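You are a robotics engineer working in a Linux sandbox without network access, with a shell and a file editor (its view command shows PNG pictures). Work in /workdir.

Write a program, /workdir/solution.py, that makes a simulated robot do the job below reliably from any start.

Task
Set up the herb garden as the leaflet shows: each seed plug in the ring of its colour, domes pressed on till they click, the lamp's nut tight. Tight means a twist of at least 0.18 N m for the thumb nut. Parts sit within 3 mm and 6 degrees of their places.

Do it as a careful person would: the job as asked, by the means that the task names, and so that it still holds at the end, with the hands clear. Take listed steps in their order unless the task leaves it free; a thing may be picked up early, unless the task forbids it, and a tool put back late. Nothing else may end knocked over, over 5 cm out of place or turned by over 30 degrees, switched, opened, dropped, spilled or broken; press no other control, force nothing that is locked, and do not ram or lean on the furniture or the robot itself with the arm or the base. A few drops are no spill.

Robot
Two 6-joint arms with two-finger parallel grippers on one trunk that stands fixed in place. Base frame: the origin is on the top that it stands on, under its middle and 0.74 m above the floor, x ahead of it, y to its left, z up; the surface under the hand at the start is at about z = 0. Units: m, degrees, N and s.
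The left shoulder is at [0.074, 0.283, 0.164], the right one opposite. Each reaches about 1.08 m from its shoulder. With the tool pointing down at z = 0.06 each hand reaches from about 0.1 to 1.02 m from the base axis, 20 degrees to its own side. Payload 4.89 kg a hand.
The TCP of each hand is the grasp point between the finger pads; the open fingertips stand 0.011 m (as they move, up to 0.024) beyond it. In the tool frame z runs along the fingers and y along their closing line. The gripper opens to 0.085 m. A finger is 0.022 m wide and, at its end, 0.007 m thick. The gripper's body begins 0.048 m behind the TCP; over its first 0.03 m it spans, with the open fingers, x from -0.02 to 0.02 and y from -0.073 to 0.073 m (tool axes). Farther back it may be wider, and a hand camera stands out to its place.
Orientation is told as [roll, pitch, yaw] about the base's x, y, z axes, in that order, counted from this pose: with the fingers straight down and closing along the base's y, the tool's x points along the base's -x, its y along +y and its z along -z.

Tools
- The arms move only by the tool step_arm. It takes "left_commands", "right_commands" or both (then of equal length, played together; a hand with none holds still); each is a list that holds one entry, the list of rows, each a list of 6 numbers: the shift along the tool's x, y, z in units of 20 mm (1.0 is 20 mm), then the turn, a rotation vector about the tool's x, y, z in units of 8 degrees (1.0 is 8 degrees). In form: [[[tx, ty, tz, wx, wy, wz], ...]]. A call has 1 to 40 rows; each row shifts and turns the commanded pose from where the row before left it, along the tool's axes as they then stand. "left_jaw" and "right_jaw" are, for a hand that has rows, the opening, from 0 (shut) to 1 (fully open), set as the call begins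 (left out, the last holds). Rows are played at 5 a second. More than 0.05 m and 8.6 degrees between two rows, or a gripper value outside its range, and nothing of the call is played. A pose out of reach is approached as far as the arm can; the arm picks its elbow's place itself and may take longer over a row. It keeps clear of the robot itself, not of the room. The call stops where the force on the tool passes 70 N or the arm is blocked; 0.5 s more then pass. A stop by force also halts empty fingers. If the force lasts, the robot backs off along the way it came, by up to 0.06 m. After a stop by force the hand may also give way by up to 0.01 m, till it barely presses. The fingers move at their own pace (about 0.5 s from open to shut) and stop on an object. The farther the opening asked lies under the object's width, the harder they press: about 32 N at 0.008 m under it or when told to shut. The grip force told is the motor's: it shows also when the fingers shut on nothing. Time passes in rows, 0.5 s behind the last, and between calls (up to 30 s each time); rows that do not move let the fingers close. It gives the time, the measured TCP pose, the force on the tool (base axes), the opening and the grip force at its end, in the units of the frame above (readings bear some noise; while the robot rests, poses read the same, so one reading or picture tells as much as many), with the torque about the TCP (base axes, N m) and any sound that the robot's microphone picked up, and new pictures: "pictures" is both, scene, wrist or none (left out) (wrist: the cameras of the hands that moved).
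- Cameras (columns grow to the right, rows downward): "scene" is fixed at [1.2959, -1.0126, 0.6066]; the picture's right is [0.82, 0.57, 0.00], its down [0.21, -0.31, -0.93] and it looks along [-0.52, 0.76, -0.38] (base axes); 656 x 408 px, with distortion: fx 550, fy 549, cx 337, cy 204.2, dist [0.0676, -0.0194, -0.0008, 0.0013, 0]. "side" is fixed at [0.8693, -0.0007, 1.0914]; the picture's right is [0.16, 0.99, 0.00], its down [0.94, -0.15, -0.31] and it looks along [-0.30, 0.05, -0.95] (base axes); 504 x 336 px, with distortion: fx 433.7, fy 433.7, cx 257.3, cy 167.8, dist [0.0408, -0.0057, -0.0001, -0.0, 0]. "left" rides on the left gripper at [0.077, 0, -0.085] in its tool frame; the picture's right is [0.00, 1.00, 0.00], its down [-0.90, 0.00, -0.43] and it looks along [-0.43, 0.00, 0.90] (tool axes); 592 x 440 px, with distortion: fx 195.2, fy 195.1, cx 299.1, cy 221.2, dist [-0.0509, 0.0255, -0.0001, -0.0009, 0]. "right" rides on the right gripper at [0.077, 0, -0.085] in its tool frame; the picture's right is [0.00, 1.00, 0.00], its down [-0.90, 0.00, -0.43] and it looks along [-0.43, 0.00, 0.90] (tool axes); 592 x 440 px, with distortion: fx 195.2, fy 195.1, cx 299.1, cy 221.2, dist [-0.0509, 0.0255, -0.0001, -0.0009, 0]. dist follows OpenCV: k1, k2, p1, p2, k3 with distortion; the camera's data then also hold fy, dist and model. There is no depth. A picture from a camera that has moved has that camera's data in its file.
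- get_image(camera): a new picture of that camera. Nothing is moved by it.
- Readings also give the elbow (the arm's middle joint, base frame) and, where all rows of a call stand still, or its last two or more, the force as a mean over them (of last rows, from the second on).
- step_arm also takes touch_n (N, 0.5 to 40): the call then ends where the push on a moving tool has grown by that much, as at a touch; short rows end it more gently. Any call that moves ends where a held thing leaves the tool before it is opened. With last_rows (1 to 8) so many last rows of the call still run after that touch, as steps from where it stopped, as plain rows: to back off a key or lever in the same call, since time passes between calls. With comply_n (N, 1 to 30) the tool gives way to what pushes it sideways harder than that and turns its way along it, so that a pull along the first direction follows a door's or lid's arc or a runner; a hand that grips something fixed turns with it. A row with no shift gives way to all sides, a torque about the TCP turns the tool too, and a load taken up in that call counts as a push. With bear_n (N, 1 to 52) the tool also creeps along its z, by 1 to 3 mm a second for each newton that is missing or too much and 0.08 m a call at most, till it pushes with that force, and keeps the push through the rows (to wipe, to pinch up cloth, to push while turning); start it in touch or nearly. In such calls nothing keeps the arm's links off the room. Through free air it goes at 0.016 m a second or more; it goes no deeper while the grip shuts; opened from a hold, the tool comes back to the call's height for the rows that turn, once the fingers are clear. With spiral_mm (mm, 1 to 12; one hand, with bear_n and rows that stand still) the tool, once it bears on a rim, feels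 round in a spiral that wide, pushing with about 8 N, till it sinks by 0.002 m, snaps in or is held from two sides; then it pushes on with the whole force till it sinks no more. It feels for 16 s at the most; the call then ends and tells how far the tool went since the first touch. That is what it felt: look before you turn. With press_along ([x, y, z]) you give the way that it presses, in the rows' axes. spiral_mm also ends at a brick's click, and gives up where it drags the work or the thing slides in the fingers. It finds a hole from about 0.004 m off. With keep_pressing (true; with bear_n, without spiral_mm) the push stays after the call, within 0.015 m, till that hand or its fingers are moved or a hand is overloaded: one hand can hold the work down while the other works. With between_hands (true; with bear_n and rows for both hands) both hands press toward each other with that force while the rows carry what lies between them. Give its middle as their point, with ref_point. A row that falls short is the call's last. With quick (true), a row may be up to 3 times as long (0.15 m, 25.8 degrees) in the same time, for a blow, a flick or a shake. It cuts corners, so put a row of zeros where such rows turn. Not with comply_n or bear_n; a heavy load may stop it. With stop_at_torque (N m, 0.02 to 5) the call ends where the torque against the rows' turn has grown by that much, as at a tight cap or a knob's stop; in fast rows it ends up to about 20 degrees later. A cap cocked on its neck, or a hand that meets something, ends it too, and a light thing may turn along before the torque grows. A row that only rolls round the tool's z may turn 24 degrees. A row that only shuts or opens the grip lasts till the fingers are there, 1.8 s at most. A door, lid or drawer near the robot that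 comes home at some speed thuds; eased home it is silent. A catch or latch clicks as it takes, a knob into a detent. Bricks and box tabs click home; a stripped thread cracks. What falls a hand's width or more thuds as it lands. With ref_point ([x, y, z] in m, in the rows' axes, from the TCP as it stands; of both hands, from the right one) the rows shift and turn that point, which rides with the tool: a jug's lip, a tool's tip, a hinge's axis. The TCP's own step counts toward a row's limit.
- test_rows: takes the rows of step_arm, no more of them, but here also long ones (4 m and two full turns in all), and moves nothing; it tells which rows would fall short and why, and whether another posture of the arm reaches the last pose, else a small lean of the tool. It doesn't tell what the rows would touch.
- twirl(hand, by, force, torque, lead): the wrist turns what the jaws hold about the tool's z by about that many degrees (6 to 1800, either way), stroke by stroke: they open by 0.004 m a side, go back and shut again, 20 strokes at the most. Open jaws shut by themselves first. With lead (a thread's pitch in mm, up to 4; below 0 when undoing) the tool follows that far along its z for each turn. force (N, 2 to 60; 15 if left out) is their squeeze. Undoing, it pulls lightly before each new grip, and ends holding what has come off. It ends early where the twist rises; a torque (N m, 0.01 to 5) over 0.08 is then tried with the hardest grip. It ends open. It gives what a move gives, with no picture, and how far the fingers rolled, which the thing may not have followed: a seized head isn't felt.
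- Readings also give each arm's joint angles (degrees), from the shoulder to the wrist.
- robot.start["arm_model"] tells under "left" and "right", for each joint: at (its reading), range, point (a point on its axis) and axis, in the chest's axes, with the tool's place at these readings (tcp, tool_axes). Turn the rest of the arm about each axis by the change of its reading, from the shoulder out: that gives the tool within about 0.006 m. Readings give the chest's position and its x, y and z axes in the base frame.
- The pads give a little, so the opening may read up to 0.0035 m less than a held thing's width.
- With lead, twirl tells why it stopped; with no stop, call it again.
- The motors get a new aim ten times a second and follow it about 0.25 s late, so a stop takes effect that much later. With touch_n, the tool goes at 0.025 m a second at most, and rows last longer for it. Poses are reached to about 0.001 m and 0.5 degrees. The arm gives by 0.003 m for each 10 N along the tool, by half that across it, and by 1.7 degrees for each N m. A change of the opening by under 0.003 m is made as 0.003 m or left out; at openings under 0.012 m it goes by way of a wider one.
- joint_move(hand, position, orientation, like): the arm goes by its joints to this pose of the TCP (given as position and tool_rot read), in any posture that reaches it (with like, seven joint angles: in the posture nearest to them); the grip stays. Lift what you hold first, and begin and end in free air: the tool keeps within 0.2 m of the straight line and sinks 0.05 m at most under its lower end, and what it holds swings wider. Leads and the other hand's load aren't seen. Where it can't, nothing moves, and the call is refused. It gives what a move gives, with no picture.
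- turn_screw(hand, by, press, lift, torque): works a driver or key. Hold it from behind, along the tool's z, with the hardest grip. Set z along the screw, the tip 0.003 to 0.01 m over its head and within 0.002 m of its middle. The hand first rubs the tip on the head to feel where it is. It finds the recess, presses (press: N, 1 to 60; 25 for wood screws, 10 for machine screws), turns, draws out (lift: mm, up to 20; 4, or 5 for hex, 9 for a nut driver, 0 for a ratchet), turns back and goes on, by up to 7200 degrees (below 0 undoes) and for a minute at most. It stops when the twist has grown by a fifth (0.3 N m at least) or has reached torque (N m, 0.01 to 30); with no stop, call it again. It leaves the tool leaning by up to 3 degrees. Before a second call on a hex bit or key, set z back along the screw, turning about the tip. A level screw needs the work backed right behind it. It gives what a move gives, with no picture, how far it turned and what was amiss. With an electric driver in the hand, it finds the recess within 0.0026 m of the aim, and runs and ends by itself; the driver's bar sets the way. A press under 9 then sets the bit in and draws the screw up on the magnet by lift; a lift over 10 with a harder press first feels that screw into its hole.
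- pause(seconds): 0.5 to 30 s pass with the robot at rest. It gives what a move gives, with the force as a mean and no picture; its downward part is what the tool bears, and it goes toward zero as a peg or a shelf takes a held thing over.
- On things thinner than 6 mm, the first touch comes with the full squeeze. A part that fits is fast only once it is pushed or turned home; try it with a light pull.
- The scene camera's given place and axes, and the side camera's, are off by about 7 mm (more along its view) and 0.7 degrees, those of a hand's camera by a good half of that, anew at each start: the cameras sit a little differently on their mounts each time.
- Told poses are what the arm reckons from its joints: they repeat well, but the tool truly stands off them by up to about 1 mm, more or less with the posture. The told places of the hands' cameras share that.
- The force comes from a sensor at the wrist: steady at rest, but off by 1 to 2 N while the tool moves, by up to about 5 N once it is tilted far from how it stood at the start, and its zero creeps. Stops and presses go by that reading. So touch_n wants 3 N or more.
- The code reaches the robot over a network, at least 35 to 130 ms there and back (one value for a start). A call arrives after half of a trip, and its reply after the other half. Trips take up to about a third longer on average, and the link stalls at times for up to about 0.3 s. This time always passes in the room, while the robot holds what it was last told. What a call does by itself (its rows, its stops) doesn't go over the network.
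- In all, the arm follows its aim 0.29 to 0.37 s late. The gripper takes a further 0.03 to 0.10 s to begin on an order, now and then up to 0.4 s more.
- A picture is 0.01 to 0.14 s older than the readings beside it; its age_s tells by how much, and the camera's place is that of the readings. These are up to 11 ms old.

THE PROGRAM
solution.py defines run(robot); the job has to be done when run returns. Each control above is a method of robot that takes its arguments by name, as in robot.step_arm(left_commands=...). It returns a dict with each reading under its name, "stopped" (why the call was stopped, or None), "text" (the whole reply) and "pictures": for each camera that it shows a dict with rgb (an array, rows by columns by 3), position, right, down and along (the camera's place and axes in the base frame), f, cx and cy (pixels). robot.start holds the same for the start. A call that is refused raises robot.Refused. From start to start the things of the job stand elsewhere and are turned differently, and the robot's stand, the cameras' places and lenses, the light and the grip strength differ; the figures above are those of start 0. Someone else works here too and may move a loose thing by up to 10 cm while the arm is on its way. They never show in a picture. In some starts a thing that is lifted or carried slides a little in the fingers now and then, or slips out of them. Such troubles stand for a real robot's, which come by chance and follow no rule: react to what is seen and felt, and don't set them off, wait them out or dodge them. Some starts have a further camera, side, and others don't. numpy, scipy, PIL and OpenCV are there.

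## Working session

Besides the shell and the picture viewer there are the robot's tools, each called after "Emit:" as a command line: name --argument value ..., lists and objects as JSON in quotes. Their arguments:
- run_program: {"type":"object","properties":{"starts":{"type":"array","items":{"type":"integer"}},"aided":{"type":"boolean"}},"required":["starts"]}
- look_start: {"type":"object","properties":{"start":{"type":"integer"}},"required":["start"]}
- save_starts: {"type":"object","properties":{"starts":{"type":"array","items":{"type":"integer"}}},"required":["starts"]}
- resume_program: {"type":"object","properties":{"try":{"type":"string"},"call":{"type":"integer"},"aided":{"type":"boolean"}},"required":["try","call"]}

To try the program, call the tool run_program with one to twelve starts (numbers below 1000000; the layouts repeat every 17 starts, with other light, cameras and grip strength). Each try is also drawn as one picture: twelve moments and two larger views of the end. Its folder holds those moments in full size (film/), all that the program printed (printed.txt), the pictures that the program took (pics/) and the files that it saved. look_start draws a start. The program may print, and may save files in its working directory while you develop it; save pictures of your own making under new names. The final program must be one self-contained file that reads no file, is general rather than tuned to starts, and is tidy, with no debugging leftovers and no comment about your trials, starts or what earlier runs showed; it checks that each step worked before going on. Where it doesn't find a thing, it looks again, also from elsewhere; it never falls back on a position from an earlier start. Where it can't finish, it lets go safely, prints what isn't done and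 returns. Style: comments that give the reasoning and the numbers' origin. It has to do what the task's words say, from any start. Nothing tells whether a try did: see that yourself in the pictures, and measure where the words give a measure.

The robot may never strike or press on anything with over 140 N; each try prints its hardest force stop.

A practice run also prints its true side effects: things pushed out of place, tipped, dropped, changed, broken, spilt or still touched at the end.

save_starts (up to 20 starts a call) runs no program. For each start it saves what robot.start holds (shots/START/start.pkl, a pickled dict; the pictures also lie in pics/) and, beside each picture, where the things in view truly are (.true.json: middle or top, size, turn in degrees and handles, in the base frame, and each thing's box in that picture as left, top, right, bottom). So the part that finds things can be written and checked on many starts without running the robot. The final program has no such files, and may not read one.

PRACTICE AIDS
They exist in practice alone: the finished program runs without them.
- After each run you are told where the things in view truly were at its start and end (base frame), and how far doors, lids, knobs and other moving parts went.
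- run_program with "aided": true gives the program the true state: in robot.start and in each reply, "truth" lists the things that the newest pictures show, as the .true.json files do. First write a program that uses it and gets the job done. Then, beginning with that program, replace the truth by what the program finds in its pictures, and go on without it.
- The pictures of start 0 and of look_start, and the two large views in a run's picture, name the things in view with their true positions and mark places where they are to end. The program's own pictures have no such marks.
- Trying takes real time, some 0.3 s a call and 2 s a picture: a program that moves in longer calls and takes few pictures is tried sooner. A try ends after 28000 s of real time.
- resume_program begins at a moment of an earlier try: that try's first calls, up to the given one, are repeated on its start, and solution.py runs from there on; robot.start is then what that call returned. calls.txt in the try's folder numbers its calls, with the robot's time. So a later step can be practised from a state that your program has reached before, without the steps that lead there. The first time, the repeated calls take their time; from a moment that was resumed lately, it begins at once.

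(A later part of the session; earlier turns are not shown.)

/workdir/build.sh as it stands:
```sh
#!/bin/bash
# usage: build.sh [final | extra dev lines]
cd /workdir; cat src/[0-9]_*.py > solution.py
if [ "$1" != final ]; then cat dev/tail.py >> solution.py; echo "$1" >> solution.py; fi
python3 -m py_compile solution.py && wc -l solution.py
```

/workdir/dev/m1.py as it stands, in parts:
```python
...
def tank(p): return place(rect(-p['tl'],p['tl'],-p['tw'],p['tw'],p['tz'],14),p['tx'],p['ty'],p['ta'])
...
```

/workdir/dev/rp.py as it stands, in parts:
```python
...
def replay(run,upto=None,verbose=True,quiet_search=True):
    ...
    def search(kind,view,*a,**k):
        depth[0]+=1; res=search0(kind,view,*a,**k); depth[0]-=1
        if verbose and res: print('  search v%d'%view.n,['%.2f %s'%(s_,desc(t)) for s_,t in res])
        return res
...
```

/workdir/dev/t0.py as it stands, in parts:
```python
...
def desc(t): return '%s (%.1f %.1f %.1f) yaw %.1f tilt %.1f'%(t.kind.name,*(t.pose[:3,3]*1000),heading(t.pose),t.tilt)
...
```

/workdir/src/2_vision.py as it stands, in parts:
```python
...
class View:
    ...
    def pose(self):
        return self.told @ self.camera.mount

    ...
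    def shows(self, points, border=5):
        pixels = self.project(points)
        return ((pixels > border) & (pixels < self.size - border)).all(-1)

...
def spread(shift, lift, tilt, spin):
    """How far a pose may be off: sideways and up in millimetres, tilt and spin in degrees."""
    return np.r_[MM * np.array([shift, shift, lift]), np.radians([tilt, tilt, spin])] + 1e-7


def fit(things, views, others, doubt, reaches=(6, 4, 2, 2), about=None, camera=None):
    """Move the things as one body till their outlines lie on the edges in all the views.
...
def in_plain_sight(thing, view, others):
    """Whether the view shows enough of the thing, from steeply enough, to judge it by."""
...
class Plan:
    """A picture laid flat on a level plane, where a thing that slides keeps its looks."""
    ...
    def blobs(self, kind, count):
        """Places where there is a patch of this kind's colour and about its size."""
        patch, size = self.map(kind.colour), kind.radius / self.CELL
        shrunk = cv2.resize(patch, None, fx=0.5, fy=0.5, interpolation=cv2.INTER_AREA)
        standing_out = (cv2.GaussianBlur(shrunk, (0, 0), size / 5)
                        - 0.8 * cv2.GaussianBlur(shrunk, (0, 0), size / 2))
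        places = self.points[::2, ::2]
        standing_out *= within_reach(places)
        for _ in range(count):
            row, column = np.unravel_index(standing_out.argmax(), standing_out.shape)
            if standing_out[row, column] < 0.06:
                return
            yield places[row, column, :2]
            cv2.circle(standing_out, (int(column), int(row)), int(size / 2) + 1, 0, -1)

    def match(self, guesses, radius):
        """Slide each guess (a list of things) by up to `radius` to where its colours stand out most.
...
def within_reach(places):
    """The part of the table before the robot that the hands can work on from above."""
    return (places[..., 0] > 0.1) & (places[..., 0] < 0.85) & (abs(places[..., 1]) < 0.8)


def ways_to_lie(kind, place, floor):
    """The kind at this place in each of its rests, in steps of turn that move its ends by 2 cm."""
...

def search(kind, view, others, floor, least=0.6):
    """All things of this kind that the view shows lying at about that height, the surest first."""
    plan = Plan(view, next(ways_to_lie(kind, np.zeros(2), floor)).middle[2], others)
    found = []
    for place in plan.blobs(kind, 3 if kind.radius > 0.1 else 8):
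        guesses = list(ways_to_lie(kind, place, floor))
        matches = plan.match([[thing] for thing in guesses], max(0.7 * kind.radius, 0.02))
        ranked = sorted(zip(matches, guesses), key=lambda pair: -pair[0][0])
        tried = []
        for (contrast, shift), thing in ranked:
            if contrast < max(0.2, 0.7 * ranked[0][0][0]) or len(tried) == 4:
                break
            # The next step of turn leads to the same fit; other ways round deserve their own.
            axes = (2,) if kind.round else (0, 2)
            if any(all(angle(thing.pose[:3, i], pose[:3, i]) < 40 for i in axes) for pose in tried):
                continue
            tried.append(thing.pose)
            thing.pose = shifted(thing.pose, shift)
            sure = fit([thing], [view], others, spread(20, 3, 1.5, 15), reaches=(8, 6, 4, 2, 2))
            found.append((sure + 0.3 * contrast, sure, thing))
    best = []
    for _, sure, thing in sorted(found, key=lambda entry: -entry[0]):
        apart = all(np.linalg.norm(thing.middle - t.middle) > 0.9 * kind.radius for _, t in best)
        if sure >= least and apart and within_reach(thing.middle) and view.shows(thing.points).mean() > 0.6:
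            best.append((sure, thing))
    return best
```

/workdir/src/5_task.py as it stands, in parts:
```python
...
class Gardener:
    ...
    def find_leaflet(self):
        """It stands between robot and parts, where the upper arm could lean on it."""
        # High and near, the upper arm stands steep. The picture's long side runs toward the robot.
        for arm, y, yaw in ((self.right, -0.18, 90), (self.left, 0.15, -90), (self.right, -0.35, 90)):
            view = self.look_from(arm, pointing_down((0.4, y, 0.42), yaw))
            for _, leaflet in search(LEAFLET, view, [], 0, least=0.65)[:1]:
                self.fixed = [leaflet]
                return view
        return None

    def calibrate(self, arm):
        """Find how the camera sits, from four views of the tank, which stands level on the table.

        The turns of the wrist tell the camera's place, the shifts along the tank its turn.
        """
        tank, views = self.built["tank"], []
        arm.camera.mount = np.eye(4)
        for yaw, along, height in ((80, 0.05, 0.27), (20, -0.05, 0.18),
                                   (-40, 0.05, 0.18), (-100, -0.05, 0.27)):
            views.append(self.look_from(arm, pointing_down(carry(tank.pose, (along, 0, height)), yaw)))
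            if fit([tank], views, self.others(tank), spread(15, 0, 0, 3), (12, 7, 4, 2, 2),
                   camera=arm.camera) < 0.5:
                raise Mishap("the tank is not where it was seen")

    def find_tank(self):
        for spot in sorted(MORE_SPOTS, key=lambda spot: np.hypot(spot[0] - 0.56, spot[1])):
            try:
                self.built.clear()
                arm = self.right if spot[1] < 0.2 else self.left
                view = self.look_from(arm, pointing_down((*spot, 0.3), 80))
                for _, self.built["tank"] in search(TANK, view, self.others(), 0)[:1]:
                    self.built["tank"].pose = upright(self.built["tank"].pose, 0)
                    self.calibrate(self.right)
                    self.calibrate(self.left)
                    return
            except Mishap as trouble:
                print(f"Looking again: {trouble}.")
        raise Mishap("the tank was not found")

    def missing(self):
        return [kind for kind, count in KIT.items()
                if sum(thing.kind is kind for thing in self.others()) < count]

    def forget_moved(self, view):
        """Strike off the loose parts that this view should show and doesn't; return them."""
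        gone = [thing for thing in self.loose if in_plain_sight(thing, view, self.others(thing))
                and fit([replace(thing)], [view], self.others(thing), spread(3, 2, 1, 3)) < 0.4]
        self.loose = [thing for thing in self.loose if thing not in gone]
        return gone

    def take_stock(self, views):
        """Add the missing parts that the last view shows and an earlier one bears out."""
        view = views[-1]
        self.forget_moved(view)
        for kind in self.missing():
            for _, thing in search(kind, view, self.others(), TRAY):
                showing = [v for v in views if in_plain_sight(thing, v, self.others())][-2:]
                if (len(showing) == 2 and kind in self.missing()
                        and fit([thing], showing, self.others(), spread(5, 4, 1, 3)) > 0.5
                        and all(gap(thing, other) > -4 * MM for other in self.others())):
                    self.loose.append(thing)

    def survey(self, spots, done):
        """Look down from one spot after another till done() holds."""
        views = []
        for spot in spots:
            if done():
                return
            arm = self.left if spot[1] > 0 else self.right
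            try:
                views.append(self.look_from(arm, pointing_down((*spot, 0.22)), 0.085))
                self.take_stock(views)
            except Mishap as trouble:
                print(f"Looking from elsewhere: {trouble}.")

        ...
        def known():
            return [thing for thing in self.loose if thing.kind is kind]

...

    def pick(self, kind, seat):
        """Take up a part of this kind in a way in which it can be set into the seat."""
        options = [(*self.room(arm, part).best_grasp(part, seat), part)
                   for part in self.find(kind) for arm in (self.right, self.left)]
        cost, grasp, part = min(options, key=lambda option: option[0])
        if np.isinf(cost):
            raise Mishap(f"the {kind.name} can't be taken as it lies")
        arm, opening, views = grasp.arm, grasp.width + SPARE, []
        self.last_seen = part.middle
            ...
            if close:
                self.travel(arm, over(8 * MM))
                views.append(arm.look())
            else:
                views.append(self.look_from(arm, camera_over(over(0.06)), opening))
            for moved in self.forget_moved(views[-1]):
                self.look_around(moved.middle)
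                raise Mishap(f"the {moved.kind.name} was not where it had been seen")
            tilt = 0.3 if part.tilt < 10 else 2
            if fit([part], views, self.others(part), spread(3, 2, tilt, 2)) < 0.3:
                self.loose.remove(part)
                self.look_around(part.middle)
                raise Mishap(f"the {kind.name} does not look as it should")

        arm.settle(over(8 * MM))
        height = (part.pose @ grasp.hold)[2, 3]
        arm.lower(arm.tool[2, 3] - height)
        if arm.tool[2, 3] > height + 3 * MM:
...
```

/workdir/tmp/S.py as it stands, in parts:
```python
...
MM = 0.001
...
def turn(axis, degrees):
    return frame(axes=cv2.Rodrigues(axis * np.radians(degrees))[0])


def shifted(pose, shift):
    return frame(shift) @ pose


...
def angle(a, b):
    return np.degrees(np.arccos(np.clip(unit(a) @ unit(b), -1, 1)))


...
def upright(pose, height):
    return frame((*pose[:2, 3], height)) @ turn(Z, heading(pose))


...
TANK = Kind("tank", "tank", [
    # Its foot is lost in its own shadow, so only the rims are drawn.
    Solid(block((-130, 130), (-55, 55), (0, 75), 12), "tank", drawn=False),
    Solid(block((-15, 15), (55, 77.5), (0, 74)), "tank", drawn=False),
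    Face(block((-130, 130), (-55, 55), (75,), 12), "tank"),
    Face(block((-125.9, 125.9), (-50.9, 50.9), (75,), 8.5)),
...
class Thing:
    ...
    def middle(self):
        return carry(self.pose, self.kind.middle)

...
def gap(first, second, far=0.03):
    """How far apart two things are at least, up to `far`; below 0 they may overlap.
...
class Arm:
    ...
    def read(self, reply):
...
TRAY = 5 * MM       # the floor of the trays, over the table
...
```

View /workdir/tmp/a.png

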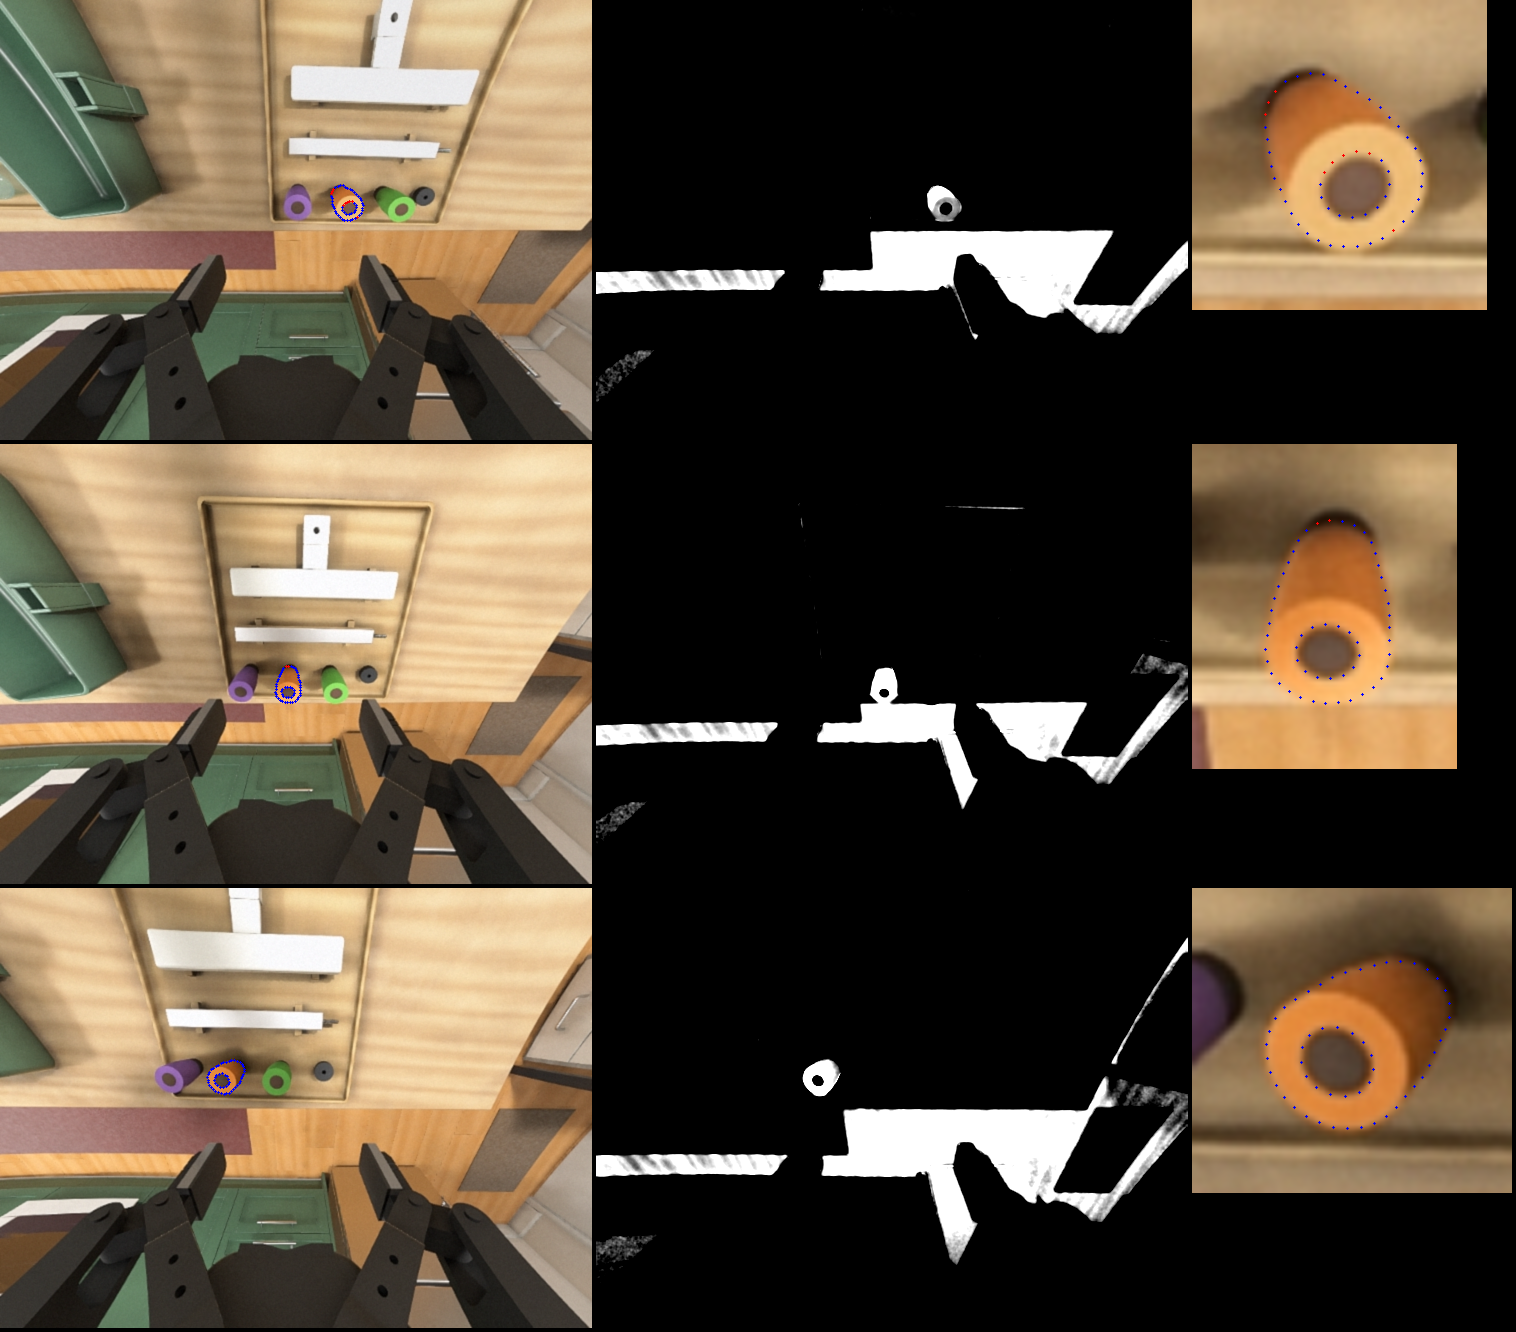

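```bash
cd /workdir && python3 - <<'E'
p='src/2_vision.py'; s=open(p).read()
s=s.replace('''        standing_out = (cv2.GaussianBlur(shrunk, (0, 0), size / 5)
                        - 0.8 * cv2.GaussianBlur(shrunk, (0, 0), size / 2))''','''        # The surround counts so much that the edge of a wide area, such as the floor, scores 0.
        standing_out = (cv2.GaussianBlur(shrunk, (0, 0), size / 10)
                        - 1.7 * cv2.GaussianBlur(shrunk, (0, 0), size / 2))''')
old=s[s.index("def search(kind"):]
new='''def search(kind, view, others, floor, least=0.6):
    """Poses in which this kind fits the view when it lies at about that height, the surest first.

    One thing may turn up in several, as from afar it looks much the same either way up.
    """
    plan = Plan(view, next(ways_to_lie(kind, np.zeros(2), floor)).middle[2], others)
    found = []
    for place in plan.blobs(kind, 4 if kind.radius > 0.1 else 8):
        guesses = list(ways_to_lie(kind, place, floor))
        matches = plan.match([[thing] for thing in guesses], max(0.7 * kind.radius, 0.02))
        ranked = sorted(zip(matches, guesses), key=lambda pair: -pair[0][0])
        tried = []
        for (contrast, shift), thing in ranked:
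            if contrast < max(0.2, 0.65 * ranked[0][0][0]) or len(tried) == 5:
                break
            # The next step of turn leads to the same fit; other ways round deserve their own.
            axes = (2,) if kind.round else (0, 2)
            if any(all(angle(thing.pose[:3, i], pose[:3, i]) < 50 for i in axes) for pose in tried):
                continue
            tried.append(thing.pose)
            thing.pose = shifted(thing.pose, shift)
            sure = fit([thing], [view], others, spread(20, 4, 1, 15), reaches=(8, 6, 4, 2, 2))
            if sure >= least and within_reach(thing.middle) and view.shows(thing.points).mean() > 0.6:
                found.append((sure + 0.3 * contrast, thing))
    return [thing for _, thing in sorted(found, key=lambda pair: -pair[0])]
'''
s=s.replace(old,new)
open(p,'w').write(s)

p='src/5_task.py'; s=open(p).read()
s=s.replace("for _, leaflet in search(","for leaflet in search(").replace('for _, self.built["tank"] in search(TANK, view, self.others(), 0)[:1]:\n                    self.built["tank"].pose = upright(self.built["tank"].pose, 0)','for tank in search(TANK, view, self.others(), 0)[:1]:\n                    self.built["tank"] = Thing(TANK, upright(tank.pose, 0))')
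s=s.replace('''        The turns of the wrist tell the camera's place, the shifts along the tank its turn.
''','''        Half a turn of the wrist tells the camera's place, near and far views
        its tilt, and the shifts along the tank its turn.
''')
s=s.replace('''((80, 0.05, 0.27), (20, -0.05, 0.18),
                                   (-40, 0.05, 0.18), (-100, -0.05, 0.27))''','''((80, 0.05, 0.27), (70, -0.04, 0.13),
                                   (-100, 0.04, 0.13), (-90, -0.05, 0.27))''')
old=s[s.index("    def take_stock"):s.index("    def survey")]
new='''    def take_stock(self, views):
        """Add the missing parts that the last view shows and an earlier one bears out."""
        self.forget_moved(views[-1])
        for kind in self.missing() if len(views) > 1 else ():
            others, borne_out = self.others(), []
            for thing in search(kind, views[-1], others, TRAY):
                showing = [view for view in views if in_plain_sight(thing, view, others)][-3:]
                if len(showing) > 1:
                    sure = fit([thing], showing, others, spread(5, 4, 1, 3))
                    # Parts mostly lie as they were laid out, which decides where looks don't.
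                    usual = abs(thing.tilt - kind.rests[0][1]) < 20
                    borne_out.append((sure + 0.12 * usual, thing))
            for sure, thing in sorted(borne_out, key=lambda pair: -pair[0]):
                if (sure > 0.65 and kind in self.missing()
                        and all(gap(thing, other) > -4 * MM for other in self.others())):
                    self.loose.append(thing)

'''
s=s.replace(old,new)
s=s.replace('''            tilt = 0.3 if part.tilt < 10 else 2
            if fit([part], views, self.others(part), spread(3, 2, tilt, 2)) < 0.3:''','''            if self.measure(part, views) < 0.3:''')
s=s.replace('''    def pick(self, kind, seat):''','''    def measure(self, part, views):
        """Fit a loose part to close views. Standing on table or tray, its height is known."""
        sure = fit([part], views, self.others(part), spread(3, 3, 1.5, 2))
        floor = TRAY if part.foot > TRAY / 2 else 0
        if part.tilt < 5 and len(views) > 1 and abs(part.foot - floor) < 3 * MM:
            part.pose = upright(part.pose, floor)
            sure = fit([part], views, self.others(part), spread(3, 0, 0, 2), (4, 2, 2))
        return sure

    def pick(self, kind, seat):''')
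open(p,'w').write(s)
p='dev/rp.py'; s=open(p).read()
s=s.replace("['%.2f %s'%(s_,desc(t)) for s_,t in res]","[desc(t) for t in res[:4]]")
open(p,'w').write(s)
E
cd dev; time python3 rp.py 009_start0 2>&1 | grep -v "^    #" | cut -c1-200 | tail -60; cd ..; ./build.sh "STEPS.clear()"
```

```text
         ~~~~~^^^
  File "/workdir/tmp/S.py", line 1391, in run
    gardener.build()
    ~~~~~~~~~~~~~~^^
  File "/workdir/tmp/S.py", line 1378, in build
    self.mount(name, kind, self.built[support], offset)
    ~~~~~~~~~~^^^^^^^^^^^^^^^^^^^^^^^^^^^^^^^^^^^^^^^^^
  File "/workdir/tmp/S.py", line 1352, in mount
    arm = self.pick(kind, self.seat(support, offset))
  File "/workdir/tmp/S.py", line 1220, in pick
    views.append(self.look_from(arm, camera_over(over(0.06)), opening))
                 ~~~~~~~~~~~~~~^^^^^^^^^^^^^^^^^^^^^^^^^^^^^^^^^^^^^^^
  File "/workdir/tmp/S.py", line 1051, in look_from
    return arm.look()
           ~~~~~~~~^^
  File "/workdir/dev/rp.py", line 53, in look
    def look(self): v=look0(self); v.n=R.n; R.views[R.n]=v; return v
                      ~~~~~^^^^^^
  File "/workdir/tmp/S.py", line 875, in look
    picture = self.robot.get_image(camera=self.side)["pictures"][self.side]
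              ~~~~~~~~~~~~~~~~~~~~~~~~~~~~~~~~~~~~~~~~~~~~~~~~~~^^^^^^^^^^^
KeyError: 'right'

  search v29 ['orange plug (503.0 -760.5 17.1) yaw -89.6 tilt 83.0', 'orange plug (813.3 -491.7 17.1) yaw -12.4 tilt 83.0', 'orange plug (500.9 -729.6 16.6) yaw -89.0 tilt 83.0']
  search v32 ['lamp (434.0 306.8 5.2) yaw 88.6 tilt 0.4', 'lamp (554.8 303.8 4.3) yaw -91.4 tilt 0.1', 'lamp (554.8 303.8 4.3) yaw -91.4 tilt 0.1']
  search v32 ['post (562.7 191.1 17.2) yaw 178.5 tilt 89.3', 'post (562.7 191.1 17.2) yaw 178.5 tilt 89.3', 'post (568.7 402.4 11.6) yaw -1.5 tilt 90.0', 'post (568.7 402.4 11.6) yaw -1.5 tilt 89.9']
  search v32 ['green plug (637.8 339.1 2.5) yaw 0.8 tilt 0.2', 'green plug (644.0 347.8 75.5) yaw 1.1 tilt 179.8', 'green plug (643.8 347.9 75.5) yaw 0.5 tilt 179.8', 'green plug (621.2 314.8 18.3) ya
  search v32 ['purple plug (633.1 202.0 3.7) yaw 2.5 tilt 0.6', 'purple plug (633.2 202.0 3.7) yaw 3.8 tilt 0.6']
  search v32 ['orange plug (635.8 270.0 3.5) yaw -0.9 tilt 0.2', 'orange plug (813.8 -258.9 17.3) yaw -16.3 tilt 83.0', 'orange plug (643.0 274.9 75.7) yaw 1.3 tilt 179.7', 'orange plug (817.2 720.5 1
  fit[42] take_stock v[25, 27] 0.05 orange plug (810.4 -260.4 15.6) yaw -17.2 tilt 83.1 moved [-4.0, -1.3, -1.7] err [165.1, -561.5, -20.1] true yaw 89 tilt 0
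  search v32 ['nut (635.3 389.5 19.5) yaw 172.0 tilt 90.0', 'nut (635.2 389.5 19.6) yaw 171.9 tilt 90.0', 'nut (638.1 401.9 4.8) yaw 1.2 tilt 0.0', 'nut (638.1 401.9 4.8) yaw 1.2 tilt 0.0']
  search v34 ['lamp (432.8 306.9 3.2) yaw 88.5 tilt 0.1', 'lamp (553.6 303.8 3.7) yaw -91.4 tilt 0.1', 'lamp (553.6 303.8 3.8) yaw -91.4 tilt 0.0']
  fit[43] take_stock v[32, 34] 1.00 lamp (432.6 307.3 2.7) yaw 88.6 tilt 1.3 moved [0.0, 0.3, -1.1] err [-1.0, 1.4, -2.9] true yaw 89 tilt 0
  fit[44] take_stock v[32, 34] 0.67 lamp (553.9 304.3 0.4) yaw -91.5 tilt 0.6 moved [0.3, 0.4, -3.4] err [57.7, -0.0, -4.7] true yaw 89 tilt 0
  fit[45] take_stock v[32, 34] 0.67 lamp (553.9 304.3 0.3) yaw -91.5 tilt 0.6 moved [0.3, 0.4, -3.5] err [57.7, -0.0, -4.7] true yaw 89 tilt 0
  search v34 ['post (562.6 190.2 18.8) yaw 178.6 tilt 90.1', 'post (562.6 190.2 18.8) yaw 178.6 tilt 90.1', 'post (566.9 395.2 17.7) yaw -1.2 tilt 90.0', 'post (566.9 395.2 17.6) yaw -1.2 tilt 90.0']
  fit[46] take_stock v[32, 34] 1.00 post (562.5 190.9 20.8) yaw 178.6 tilt 90.1 moved [0.0, 0.6, 2.0] err [-0.7, 1.3, -1.4] true yaw 179 tilt 90
  fit[47] take_stock v[32, 34] 1.00 post (562.5 190.9 20.8) yaw 178.6 tilt 90.1 moved [0.0, 0.6, 2.0] err [-0.7, 1.3, -1.4] true yaw 179 tilt 90
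  fit[48] take_stock v[32, 34] 0.86 post (567.6 395.8 20.1) yaw -1.4 tilt 89.9 moved [0.4, 0.6, 2.7] err [-1.2, -20.7, -1.6] true yaw 179 tilt 90
  fit[49] take_stock v[32, 34] 0.86 post (567.6 395.8 20.1) yaw -1.4 tilt 89.9 moved [0.4, 0.6, 2.7] err [-1.2, -20.7, -1.6] true yaw 179 tilt 90
  search v34 ['green plug (638.1 337.7 2.2) yaw -0.2 tilt 0.2', 'green plug (647.8 339.9 75.5) yaw -0.6 tilt 179.7', 'green plug (648.0 340.4 75.5) yaw 0.5 tilt 179.9', 'green plug (609.9 323.4 19.0) 
  fit[50] take_stock v[32, 34] 0.98 green plug (637.1 337.8 4.4) yaw -0.2 tilt 0.5 moved [-1.1, -0.0, 2.2] err [0.9, 1.6, -0.6] true yaw 89 tilt 0
  fit[51] take_stock v[32, 34] 0.16 green plug (644.8 340.8 78.4) yaw -0.6 tilt 179.9 moved [-2.8, 0.7, 2.9] err [8.9, 4.8, 3.4] true yaw 89 tilt 0
  fit[52] take_stock v[32, 34] 0.16 green plug (644.9 340.7 78.5) yaw 0.5 tilt 179.9 moved [-3.1, 0.2, 3.0] err [8.9, 4.7, 3.5] true yaw 89 tilt 0
  fit[53] take_stock v[32, 34] 0.06 green plug (608.0 323.6 21.5) yaw 113.3 tilt 82.6 moved [-1.6, -0.4, 2.6] err [3.9, 1.4, -14.0] true yaw 89 tilt 0
  search v34 ['purple plug (633.7 200.7 2.7) yaw -0.6 tilt 0.1', 'purple plug (611.9 218.4 18.0) yaw 53.8 tilt 82.9', 'purple plug (611.9 218.4 18.0) yaw 53.8 tilt 82.9', 'purple plug (642.9 194.5 74.
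  fit[54] take_stock v[32, 34] 0.90 purple plug (632.4 201.5 4.5) yaw -0.6 tilt 0.8 moved [-0.9, 1.0, 1.9] err [-1.2, 0.8, -0.5] true yaw 89 tilt 0
  fit[55] take_stock v[32, 34] 0.23 purple plug (612.6 218.2 17.6) yaw 54.0 tilt 82.9 moved [0.7, -0.1, -0.4] err [6.7, -3.2, -18.0] true yaw 89 tilt 0
  fit[56] take_stock v[32, 34] 0.23 purple plug (612.6 218.3 17.6) yaw 53.9 tilt 82.9 moved [0.7, -0.1, -0.4] err [6.7, -3.2, -18.1] true yaw 89 tilt 0
  fit[57] take_stock v[32, 34] 0.48 purple plug (639.0 198.8 79.0) yaw 0.3 tilt 178.9 moved [-4.1, 4.8, 4.1] err [4.7, -1.6, 4.1] true yaw 89 tilt 0
  fit[58] take_stock v[32, 34] 0.48 purple plug (639.1 198.8 78.8) yaw 0.7 tilt 178.9 moved [-4.2, 4.8, 3.9] err [4.8, -1.6, 3.8] true yaw 89 tilt 0
  search v34 ['orange plug (636.4 268.4 2.2) yaw -0.5 tilt 0.3', 'orange plug (646.0 266.8 75.0) yaw -0.1 tilt 179.9', 'orange plug (669.9 786.5 18.3) yaw 81.2 tilt 82.8']
  fit[59] take_stock v[32, 34] 0.96 orange plug (635.2 269.0 4.9) yaw -0.7 tilt 0.4 moved [-1.2, 0.5, 2.7] err [0.0, 1.1, -0.1] true yaw 89 tilt 0
  fit[60] take_stock v[32, 34] 0.22 orange plug (641.5 267.9 79.9) yaw -0.1 tilt 180.0 moved [-4.5, 1.0, 4.9] err [6.6, -0.1, 4.9] true yaw 89 tilt 0
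  search v34 ['nut (625.9 398.9 19.7) yaw 93.7 tilt 90.0', 'nut (637.2 401.6 4.8) yaw -0.6 tilt 0.0', 'nut (642.8 404.3 19.6) yaw -60.4 tilt 89.9', 'nut (630.5 392.3 19.6) yaw 150.5 tilt 90.0']
  fit[61] take_stock v[32, 34] 0.53 nut (626.2 398.9 18.7) yaw 93.8 tilt 90.1 moved [0.3, -0.0, -1.0] err [-3.8, -1.6, 5.7] true yaw 89 tilt 0
  fit[62] take_stock v[32, 34] 0.94 nut (637.8 401.9 4.3) yaw -0.6 tilt 0.0 moved [0.6, 0.3, -0.5] err [-0.2, 0.9, -0.7] true yaw 89 tilt 0
  fit[63] take_stock v[32, 34] 0.76 nut (644.2 404.7 18.0) yaw -60.2 tilt 89.7 moved [1.5, 0.4, -1.6] err [-0.7, -0.3, 5.1] true yaw 89 tilt 0
  fit[64] take_stock v[32, 34] 0.87 nut (632.2 393.1 17.3) yaw 150.3 tilt 90.1 moved [1.7, 0.8, -2.3] err [-1.9, -1.0, 4.3] true yaw 89 tilt 0
  fit[65] take_stock v[32, 34] 0.83 nut (639.5 411.0 17.0) yaw -15.4 tilt 89.9 moved [1.9, 0.4, -2.7] err [-0.7, 2.3, 4.0] true yaw 89 tilt 0
1437 solution.py
real	0m20.467s
user	0m18.405s
sys	0m0.373s
```

```bash
cd /workdir && ls && ls runs | tail -30 && wc -l src/*.py && cat build.sh && cat dev/tail.py && nproc
```

```text
__pycache__
build.sh
dev
pics
runs
shots
solution.py
src
start0
tmp
002_start0
003_start0
004_start0
005_start0
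006_start0
007_start0
008_start0
009_start0
009_start12
009_start3
  332 src/1_shapes.py
  387 src/2_vision.py
  157 src/3_arm.py
  118 src/4_plan.py
  402 src/5_task.py
 1396 total
#!/bin/bash
# usage: build.sh [final | extra dev lines]
cd /workdir; cat src/[0-9]_*.py > solution.py
if [ "$1" != final ]; then cat dev/tail.py >> solution.py; echo "$1" >> solution.py; fi
python3 -m py_compile solution.py && wc -l solution.py


# ---- development only: record the replies
import pickle as _pickle, traceback as _traceback, time as _time
_run = run


class _Recorder:
    def __init__(self, robot):
        self._robot, self.start, self.Refused, self.log = robot, robot.start, robot.Refused, []

    def __getattr__(self, name):
        def call(**arguments):
            cpu = _time.process_time()
            try:
                reply = getattr(self._robot, name)(**arguments)
            except self.Refused as refusal:
                self.log.append((name, arguments, {"refused": str(refusal)}, cpu))
                raise
            kept = dict(reply)
            kept["pictures"] = {c: {k: v for k, v in p.items() if k != "rgb"}
                                for c, p in (reply.get("pictures") or {}).items()}
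            self.log.append((name, arguments, kept, cpu))
            extra = [l for l in reply["text"].split("\n") if l.startswith("heard") or "leant" in l]
            if extra:
                print("   #", len(self.log), extra)
            return reply
        return call


def run(robot):
    recorder = _Recorder(robot)
    began = _time.time()
    try:
        _run(recorder)
    except Exception:
        print(_traceback.format_exc())
    finally:
        print("calls", len(recorder.log), "cpu %.0f wall %.0f" % (_time.process_time(), _time.time() - began))
        _pickle.dump((dict(robot.start), recorder.log), open("record.pkl", "wb"))
2
```

```bash
cd /workdir && cat src/1_shapes.py
```

```text
"""Set up the herb garden as its leaflet shows.

The leaflet's order is: deck on the tank, baskets in the rings, plugs in the
baskets, domes on the baskets, post in its socket, lamp on the post, thumb nut.

Every part is a small model made of convex pieces. The hand cameras find a part
by its colour and measure it by fitting the model's outline to the edges in the
picture. The fits of the kit leave about half a millimetre, much less than the
cameras are off on their mounts, so each camera is first calibrated on the tank.

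Lengths are in metres and angles in degrees, but for the kit's own measures,
which are in millimetres. A pose is a 4 x 4 matrix in the robot's base frame.
"""

import functools
import itertools
from dataclasses import dataclass, replace

import cv2
import numpy as np
from scipy.spatial import ConvexHull
from scipy.spatial.distance import cdist
from scipy.spatial.transform import Rotation

MM = 0.001
X, Y, Z = np.eye(3)


# ---------------------------------------------------------------- geometry

def unit(vectors):
    return vectors / (np.linalg.norm(vectors, axis=-1, keepdims=True) + 1e-12)


def frame(place=(0, 0, 0), axes=np.eye(3)):
    pose = np.eye(4)
    pose[:3, :3], pose[:3, 3] = axes, place
    return pose


def turn(axis, degrees):
    return frame(axes=cv2.Rodrigues(axis * np.radians(degrees))[0])


def shifted(pose, shift):
    return frame(shift) @ pose


def carry(pose, points):
    """Points given in a frame, as they lie in the frame that the pose is told in."""
    return points @ pose[:3, :3].T + pose[:3, 3]


def relative(base, pose):
    return np.linalg.solve(base, pose)


def turn_of(pose):
    """The pose's turn as a rotation vector in degrees."""
    return Rotation.from_matrix(pose[:3, :3]).as_rotvec(degrees=True)


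def twist(amounts, pivot, axes=np.eye(3)):
    """The motion by three shifts along the axes and three turns (rad) about them at the pivot."""
    spin = cv2.Rodrigues(axes @ amounts[3:])[0]
    return frame(pivot + axes @ amounts[:3] - spin @ pivot, spin)


def angle(a, b):
    return np.degrees(np.arccos(np.clip(unit(a) @ unit(b), -1, 1)))


def heading(pose):
    return np.degrees(np.arctan2(pose[1, 0], pose[0, 0]))


def upright(pose, height):
    return frame((*pose[:2, 3], height)) @ turn(Z, heading(pose))


# ------------------------------------------------------------------ models

def lathe(*profile, x=0.0, y=0.0):
    """Corners of a round body, from (radius, height) pairs in millimetres."""
    around = np.linspace(0, 2 * np.pi, 32, endpoint=False)
    # A polygon of 32 sides lies 0.3 % inside its circle on average.
    ring = 1.003 * np.c_[np.cos(around), np.sin(around), 0 * around]
    return MM * np.vstack([r * ring + (x, y, z) for r, z in profile])


def block(xs, ys, zs, corner=0.0):
    """Corners of a box given in millimetres, its upright edges rounded by `corner`."""
    rim = [(x - np.sign(np.cos(a)) * corner + corner * np.cos(a),
            y - np.sign(np.sin(a)) * corner + corner * np.sin(a))
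           for a in np.radians(np.arange(9, 360, 18))
           for x, y in [(xs[int(np.cos(a) > 0)], ys[int(np.sin(a) > 0)])]]
    return MM * np.unique([(x, y, z) for x, y in rim for z in zs], axis=0)


class Solid:
    """A convex body. Its outline shows where `colour` ends (None: any edge may be it)."""

    facing = None
    side = 1

    def __init__(self, points, colour=None, drawn=True):
        self.points, self.colour, self.drawn = points, colour, drawn
        self.planes = np.unique(ConvexHull(points).equations.round(6), axis=0)
        self.middle = (points.min(0) + points.max(0)) / 2
        self.radius = np.linalg.norm(points - self.middle, axis=1).max()


class Face:
    """A flat convex patch on a part. With side -1 it is a hole in `colour`."""

    drawn = True

    def __init__(self, points, colour=None, facing=Z, side=1):
        self.points, self.colour, self.facing, self.side = points, colour, facing, side


def white_box(xs, ys, zs, ways=(Z,)):
    """White plastic shows its colour only on the face that is up, so each face stands alone."""
    points = block(xs, ys, zs)
    faces = [Face(points[np.isclose(points @ way, (points @ way).max())], "white", way)
             for way in ways]
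    return [Solid(points, "white", drawn=False), *faces]


@dataclass(eq=False)
class Kind:
    """What a part looks like, how it can lie and how it is handled (millimetres, degrees)."""

    name: str
    colour: str
    pieces: list
    rests: tuple = ((X, 0),)        # the turns from upright in which it can lie
    spins: tuple = (0,)             # turns about its z that leave it the same
    grip: tuple = (0, 0, 0)         # the middle of the band that the pads take
    closings: tuple = ()            # (way, width) in which the pads may close on it
    reach: float = 0.0              # how far the fingertips go beyond the grip
    leans: tuple = (0,)             # of the tool against its z; above 0 the camera is uppermost
    entry: float = 0.0              # height over its seat at which it can first touch
    play: float = 0.0               # it is home if it stops no higher than this over its seat
    wobble: float = 0.3             # how far it can lean in its seat
    squeeze: float = 85.0           # the jaws are told to close so far under its width

    def __post_init__(self):
        self.solids = [piece for piece in self.pieces if isinstance(piece, Solid)]
        self.centres = np.array([solid.middle for solid in self.solids])
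        self.radii = np.array([solid.radius for solid in self.solids])
        self.points = np.vstack([solid.points for solid in self.solids])
        self.middle = (self.points.min(0) + self.points.max(0)) / 2
        self.radius = np.linalg.norm(self.points - self.middle, axis=1).max()
        self.round = self.spins is ANY_SPIN


ANY_SPIN = tuple(range(0, 360, 15))
RING_PITCH, RING_Y = 80, 6
RINGS = {"green": -RING_PITCH, "purple": 0, "orange": RING_PITCH}
SOCKET_Y = 66.3


def all_round(width):
    return tuple((turn(Z, spin)[:3, 0], width) for spin in ANY_SPIN)


# All measures are the kit's own. A part's origin is at its foot; x runs along
# the row of rings, and y points to the back, where the post's socket is.
TANK = Kind("tank", "tank", [
    # Its foot is lost in its own shadow, so only the rims are drawn.
    Solid(block((-130, 130), (-55, 55), (0, 75), 12), "tank", drawn=False),
    Solid(block((-15, 15), (55, 77.5), (0, 74)), "tank", drawn=False),
    Face(block((-130, 130), (-55, 55), (75,), 12), "tank"),
    Face(block((-125.9, 125.9), (-50.9, 50.9), (75,), 8.5)),
    Face(block((-15, 15), (55, 77.5), (74,)), "tank"),
    Face(block((-11.8, 11.8), (SOCKET_Y - 7.8, SOCKET_Y + 7.8), (74,))),
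])

# The pads can take the deck only by its middle ring: the plate is wider than the jaws open.
DECK = Kind("deck", "white", [
    Solid(block((-125, 125), (-50, 50), (0, 7), 8), drawn=False),
    Solid(block((-130, 130), (-55, 55), (7, 11), 12), "white", drawn=False),
    Face(block((-130, 130), (-55, 55), (11,), 12), "white"),
    *[piece for colour, x in RINGS.items() for piece in (
        Solid(lathe((27, 11), (27, 21), x=x, y=RING_Y), colour),
        Face(lathe((21.5, 21), x=x, y=RING_Y), colour, side=-1))],
], grip=(0, RING_Y, 17), closings=all_round(54), reach=5.2, leans=(0, 12, 22), entry=7, play=2.5)

# Its fingertips meet the ring 5 mm before its flange does; the cone guides it the rest of the way.
BASKET = Kind("basket", "dark", [
    Solid(lathe((15, 0), (20.5, 45)), "dark"),
    Solid(lathe((26, 45), (26, 54)), "dark"),
    Solid(lathe((20.5, 54), (20.5, 59)), "dark"),
], rests=((X, 0), (X, 77), (X, 180)), spins=ANY_SPIN, grip=(0, 0, 49.5), closings=all_round(52),
    reach=9.5, leans=(0, 15, 28, 40, -35), entry=45, play=8)

# Plants are spoilt by a hard grip: 5 mm under the width gives 18 N instead of 32.
PLUGS = {colour: Kind(f"{colour} plug", colour, [
    Solid(lathe((11.5, 0), (13, 11))),
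    Solid(lathe((13.5, 11), (17.6, 46), (17.6, 70)), colour),
    Face(lathe((9, 70)), colour, side=-1),
], rests=((X, 0), (X, 83), (X, 180)), spins=ANY_SPIN, grip=(0, 0, 63), closings=all_round(35.2),
    reach=7, leans=(0, 15, 28, -40), entry=55, play=4, squeeze=5) for colour in RINGS}

DOME = Kind("dome", "clear", [
    Solid(lathe((23, 0), (23.8, 29), (17, 33.5), (8, 35.6)), "clear"),
], rests=((X, 0), (X, 90), (X, 180)), spins=ANY_SPIN, grip=(0, 0, 20), closings=all_round(48),
    reach=8.5, leans=(0, 15, 28, 40, -45), entry=20, play=3)

# It lies flat and has to stand. Taken aslant, the tool leans 60 degrees to pick
# it and 30 to set it, and the post's upper end passes beside the palm.
POST = Kind("post", "white", [
    *white_box((-10.8, 10.8), (-6.9, 6.9), (0, 205), (X, Y, Z, -X, -Y, -Z)),
    Solid(lathe((2.7, 205), (2.7, 227)), "paper"),
], rests=((X, 90), (Y, 90)), spins=(0, 180), grip=(0, 0, 141),
    closings=((X, 22), (-X, 22), (Y, 14), (-Y, 14)), reach=13, leans=(-30, -42, -54),
    entry=50, play=4, wobble=1)

# Its origin is under the hole for the post's stud. It droops till the nut is tight.
LAMP = Kind("lamp", "white", [
    *white_box((-109.5, 109.5), (-77.6, -43.2), (12, 28)),
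    *white_box((-15.4, 15.4), (-43.2, 15.3), (16, 25)),
    Solid(block((-15.4, 15.4), (-11.4, 11.4), (0, 16)), drawn=False),
    Face(lathe((3.7, 25)), "white", side=-1),
], grip=(0, -28.6, 20.5), closings=((X, 30.8), (-X, 30.8)), reach=11, leans=(0, 15),
    entry=38, play=3, wobble=4)

# Started on the stud it stands 6 mm over its seat, which is six turns of the thread.
NUT = Kind("nut", "dark", [
    Solid(lathe((8, 0), (8, 4)), drawn=False),
    Solid(lathe((14.6, 4), (14.6, 16)), "dark"),
], rests=((X, 0), (X, 90)), spins=ANY_SPIN, grip=(0, 0, 10), closings=all_round(29),
    reach=6, leans=(0, -45), entry=14, play=9)

# An A3 sheet on a stand, leaning back by 30 degrees; its origin is under its lower edge.
SHEET = MM * np.array([(x, 148.5 * up, 7 + 257 * up) for x in np.linspace(-210, 210, 22)
                       for up in np.linspace(0, 1, 12)])
LEAFLET = Kind("leaflet", "paper", [
    Solid(np.vstack([SHEET, block((-210, 210), (0, 150), (0,))]), "paper", drawn=False),
    Face(SHEET[[0, 11, -12, -1]], "paper", unit(np.array([0, -257, 148.5]))),
])

# The leaflet's steps: the part's name and kind, what takes it, and its seat in that one's frame.
STEPS = [
    ("deck", DECK, "tank", (0, 0, 68)),
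    *[(f"{colour} basket", BASKET, "deck", (x, RING_Y, -24)) for colour, x in RINGS.items()],
    *[(f"{colour} plug", PLUGS[colour], f"{colour} basket", (0, 0, 4)) for colour in RINGS],
    *[(f"{colour} dome", DOME, f"{colour} basket", (0, 0, 54)) for colour in RINGS],
    ("post", POST, "tank", (0, SOCKET_Y, 25)),
    ("lamp", LAMP, "post", (0, 0, 189)),
    ("thumb nut", NUT, "lamp", (0, 0, 24.5)),
]

# How many there are of each kind. Large things come first, so that once found
# they can be left out of the search for small ones of like colour.
KIT = {DECK: 1, LAMP: 1, POST: 1, BASKET: 3, **dict.fromkeys(PLUGS.values(), 1), NUT: 1, DOME: 3}


@dataclass(eq=False)
class Thing:
    kind: Kind
    pose: np.ndarray

    @property
    def middle(self):
        return carry(self.pose, self.kind.middle)

    @property
    def points(self):
        return carry(self.pose, self.kind.points)

    @property
    def foot(self):
        return self.points[:, 2].min()

    @property
    def top(self):
        return self.points[:, 2].max()

    @property
    def tilt(self):
        return angle(self.pose[:3, 2], Z)

    def solids(self):
        return [(solid, self.pose) for solid in self.kind.solids]


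def gap(first, second, far=0.03):
    """How far apart two things are at least, up to `far`; below 0 they may overlap.

    Two convex bodies are as far apart as their shadows on any line: tried are
    their faces' normals and the lines across the axes of both.
    """
    there = relative(first.pose, second.pose)
    ours, theirs = first.kind.solids, second.kind.solids
    apart = cdist(first.kind.centres, carry(there, second.kind.centres))
    close = np.argwhere(apart - first.kind.radii[:, None] - second.kind.radii < far)
    for i, j in close:
        across = np.cross(np.eye(3)[:, None], there[:3, :3].T).reshape(-1, 3)
        across = unit(across[np.linalg.norm(across, axis=1) > 0.01])
        lines = np.vstack([ours[i].planes[:, :3], -theirs[j].planes[:, :3] @ there[:3, :3].T,
                           across, -across]).T
        far = min(far, ((carry(there, theirs[j].points) @ lines).min(0)
                        - (ours[i].points @ lines).max(0)).max())
    return far


def fingertip(opening):
    """How far the tips stand beyond the TCP: they swing on 57.5 mm links, from 11 mm when open."""
    return np.sqrt(0.0575 ** 2 - (opening / 2 - 0.0055) ** 2) - 0.033


def hand(tool, opening):
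    return Thing(gripper(round(opening / MM)), tool)


@functools.cache
def gripper(millimetres):
    """The hand at this opening, in the tool's frame: palm, body, camera, pads and knuckles."""
    half, tip = millimetres / 2, fingertip(millimetres * MM) / MM
    pieces = [Solid(block((-22, 22), (-38, 38), (-100, -54))),
              Solid(lathe((40, -100), (40, -200))),
              Solid(block((-56, -25), (-22, 22), (-120, -84))),
              Solid(block((64, 106), (-16, 16), (-120, -80)))]
    pad = [(11, half, tip), (11, half + 7, tip), (11, half, tip - 38), (11, half + 11, tip - 38)]
    knuckle = [(19.5, half + 2, tip - 44), (19.5, half + 14, tip - 38), (19.5, half + 31, tip - 52),
               (19.5, 62, -94), (19.5, 5, -88)]
    for outline, side in itertools.product((pad, knuckle), (1, -1)):
        pieces.append(Solid(MM * np.array([(s * x, side * y, z) for x, y, z in outline
                                           for s in (1, -1)])))
    return Kind("hand", None, pieces)
```

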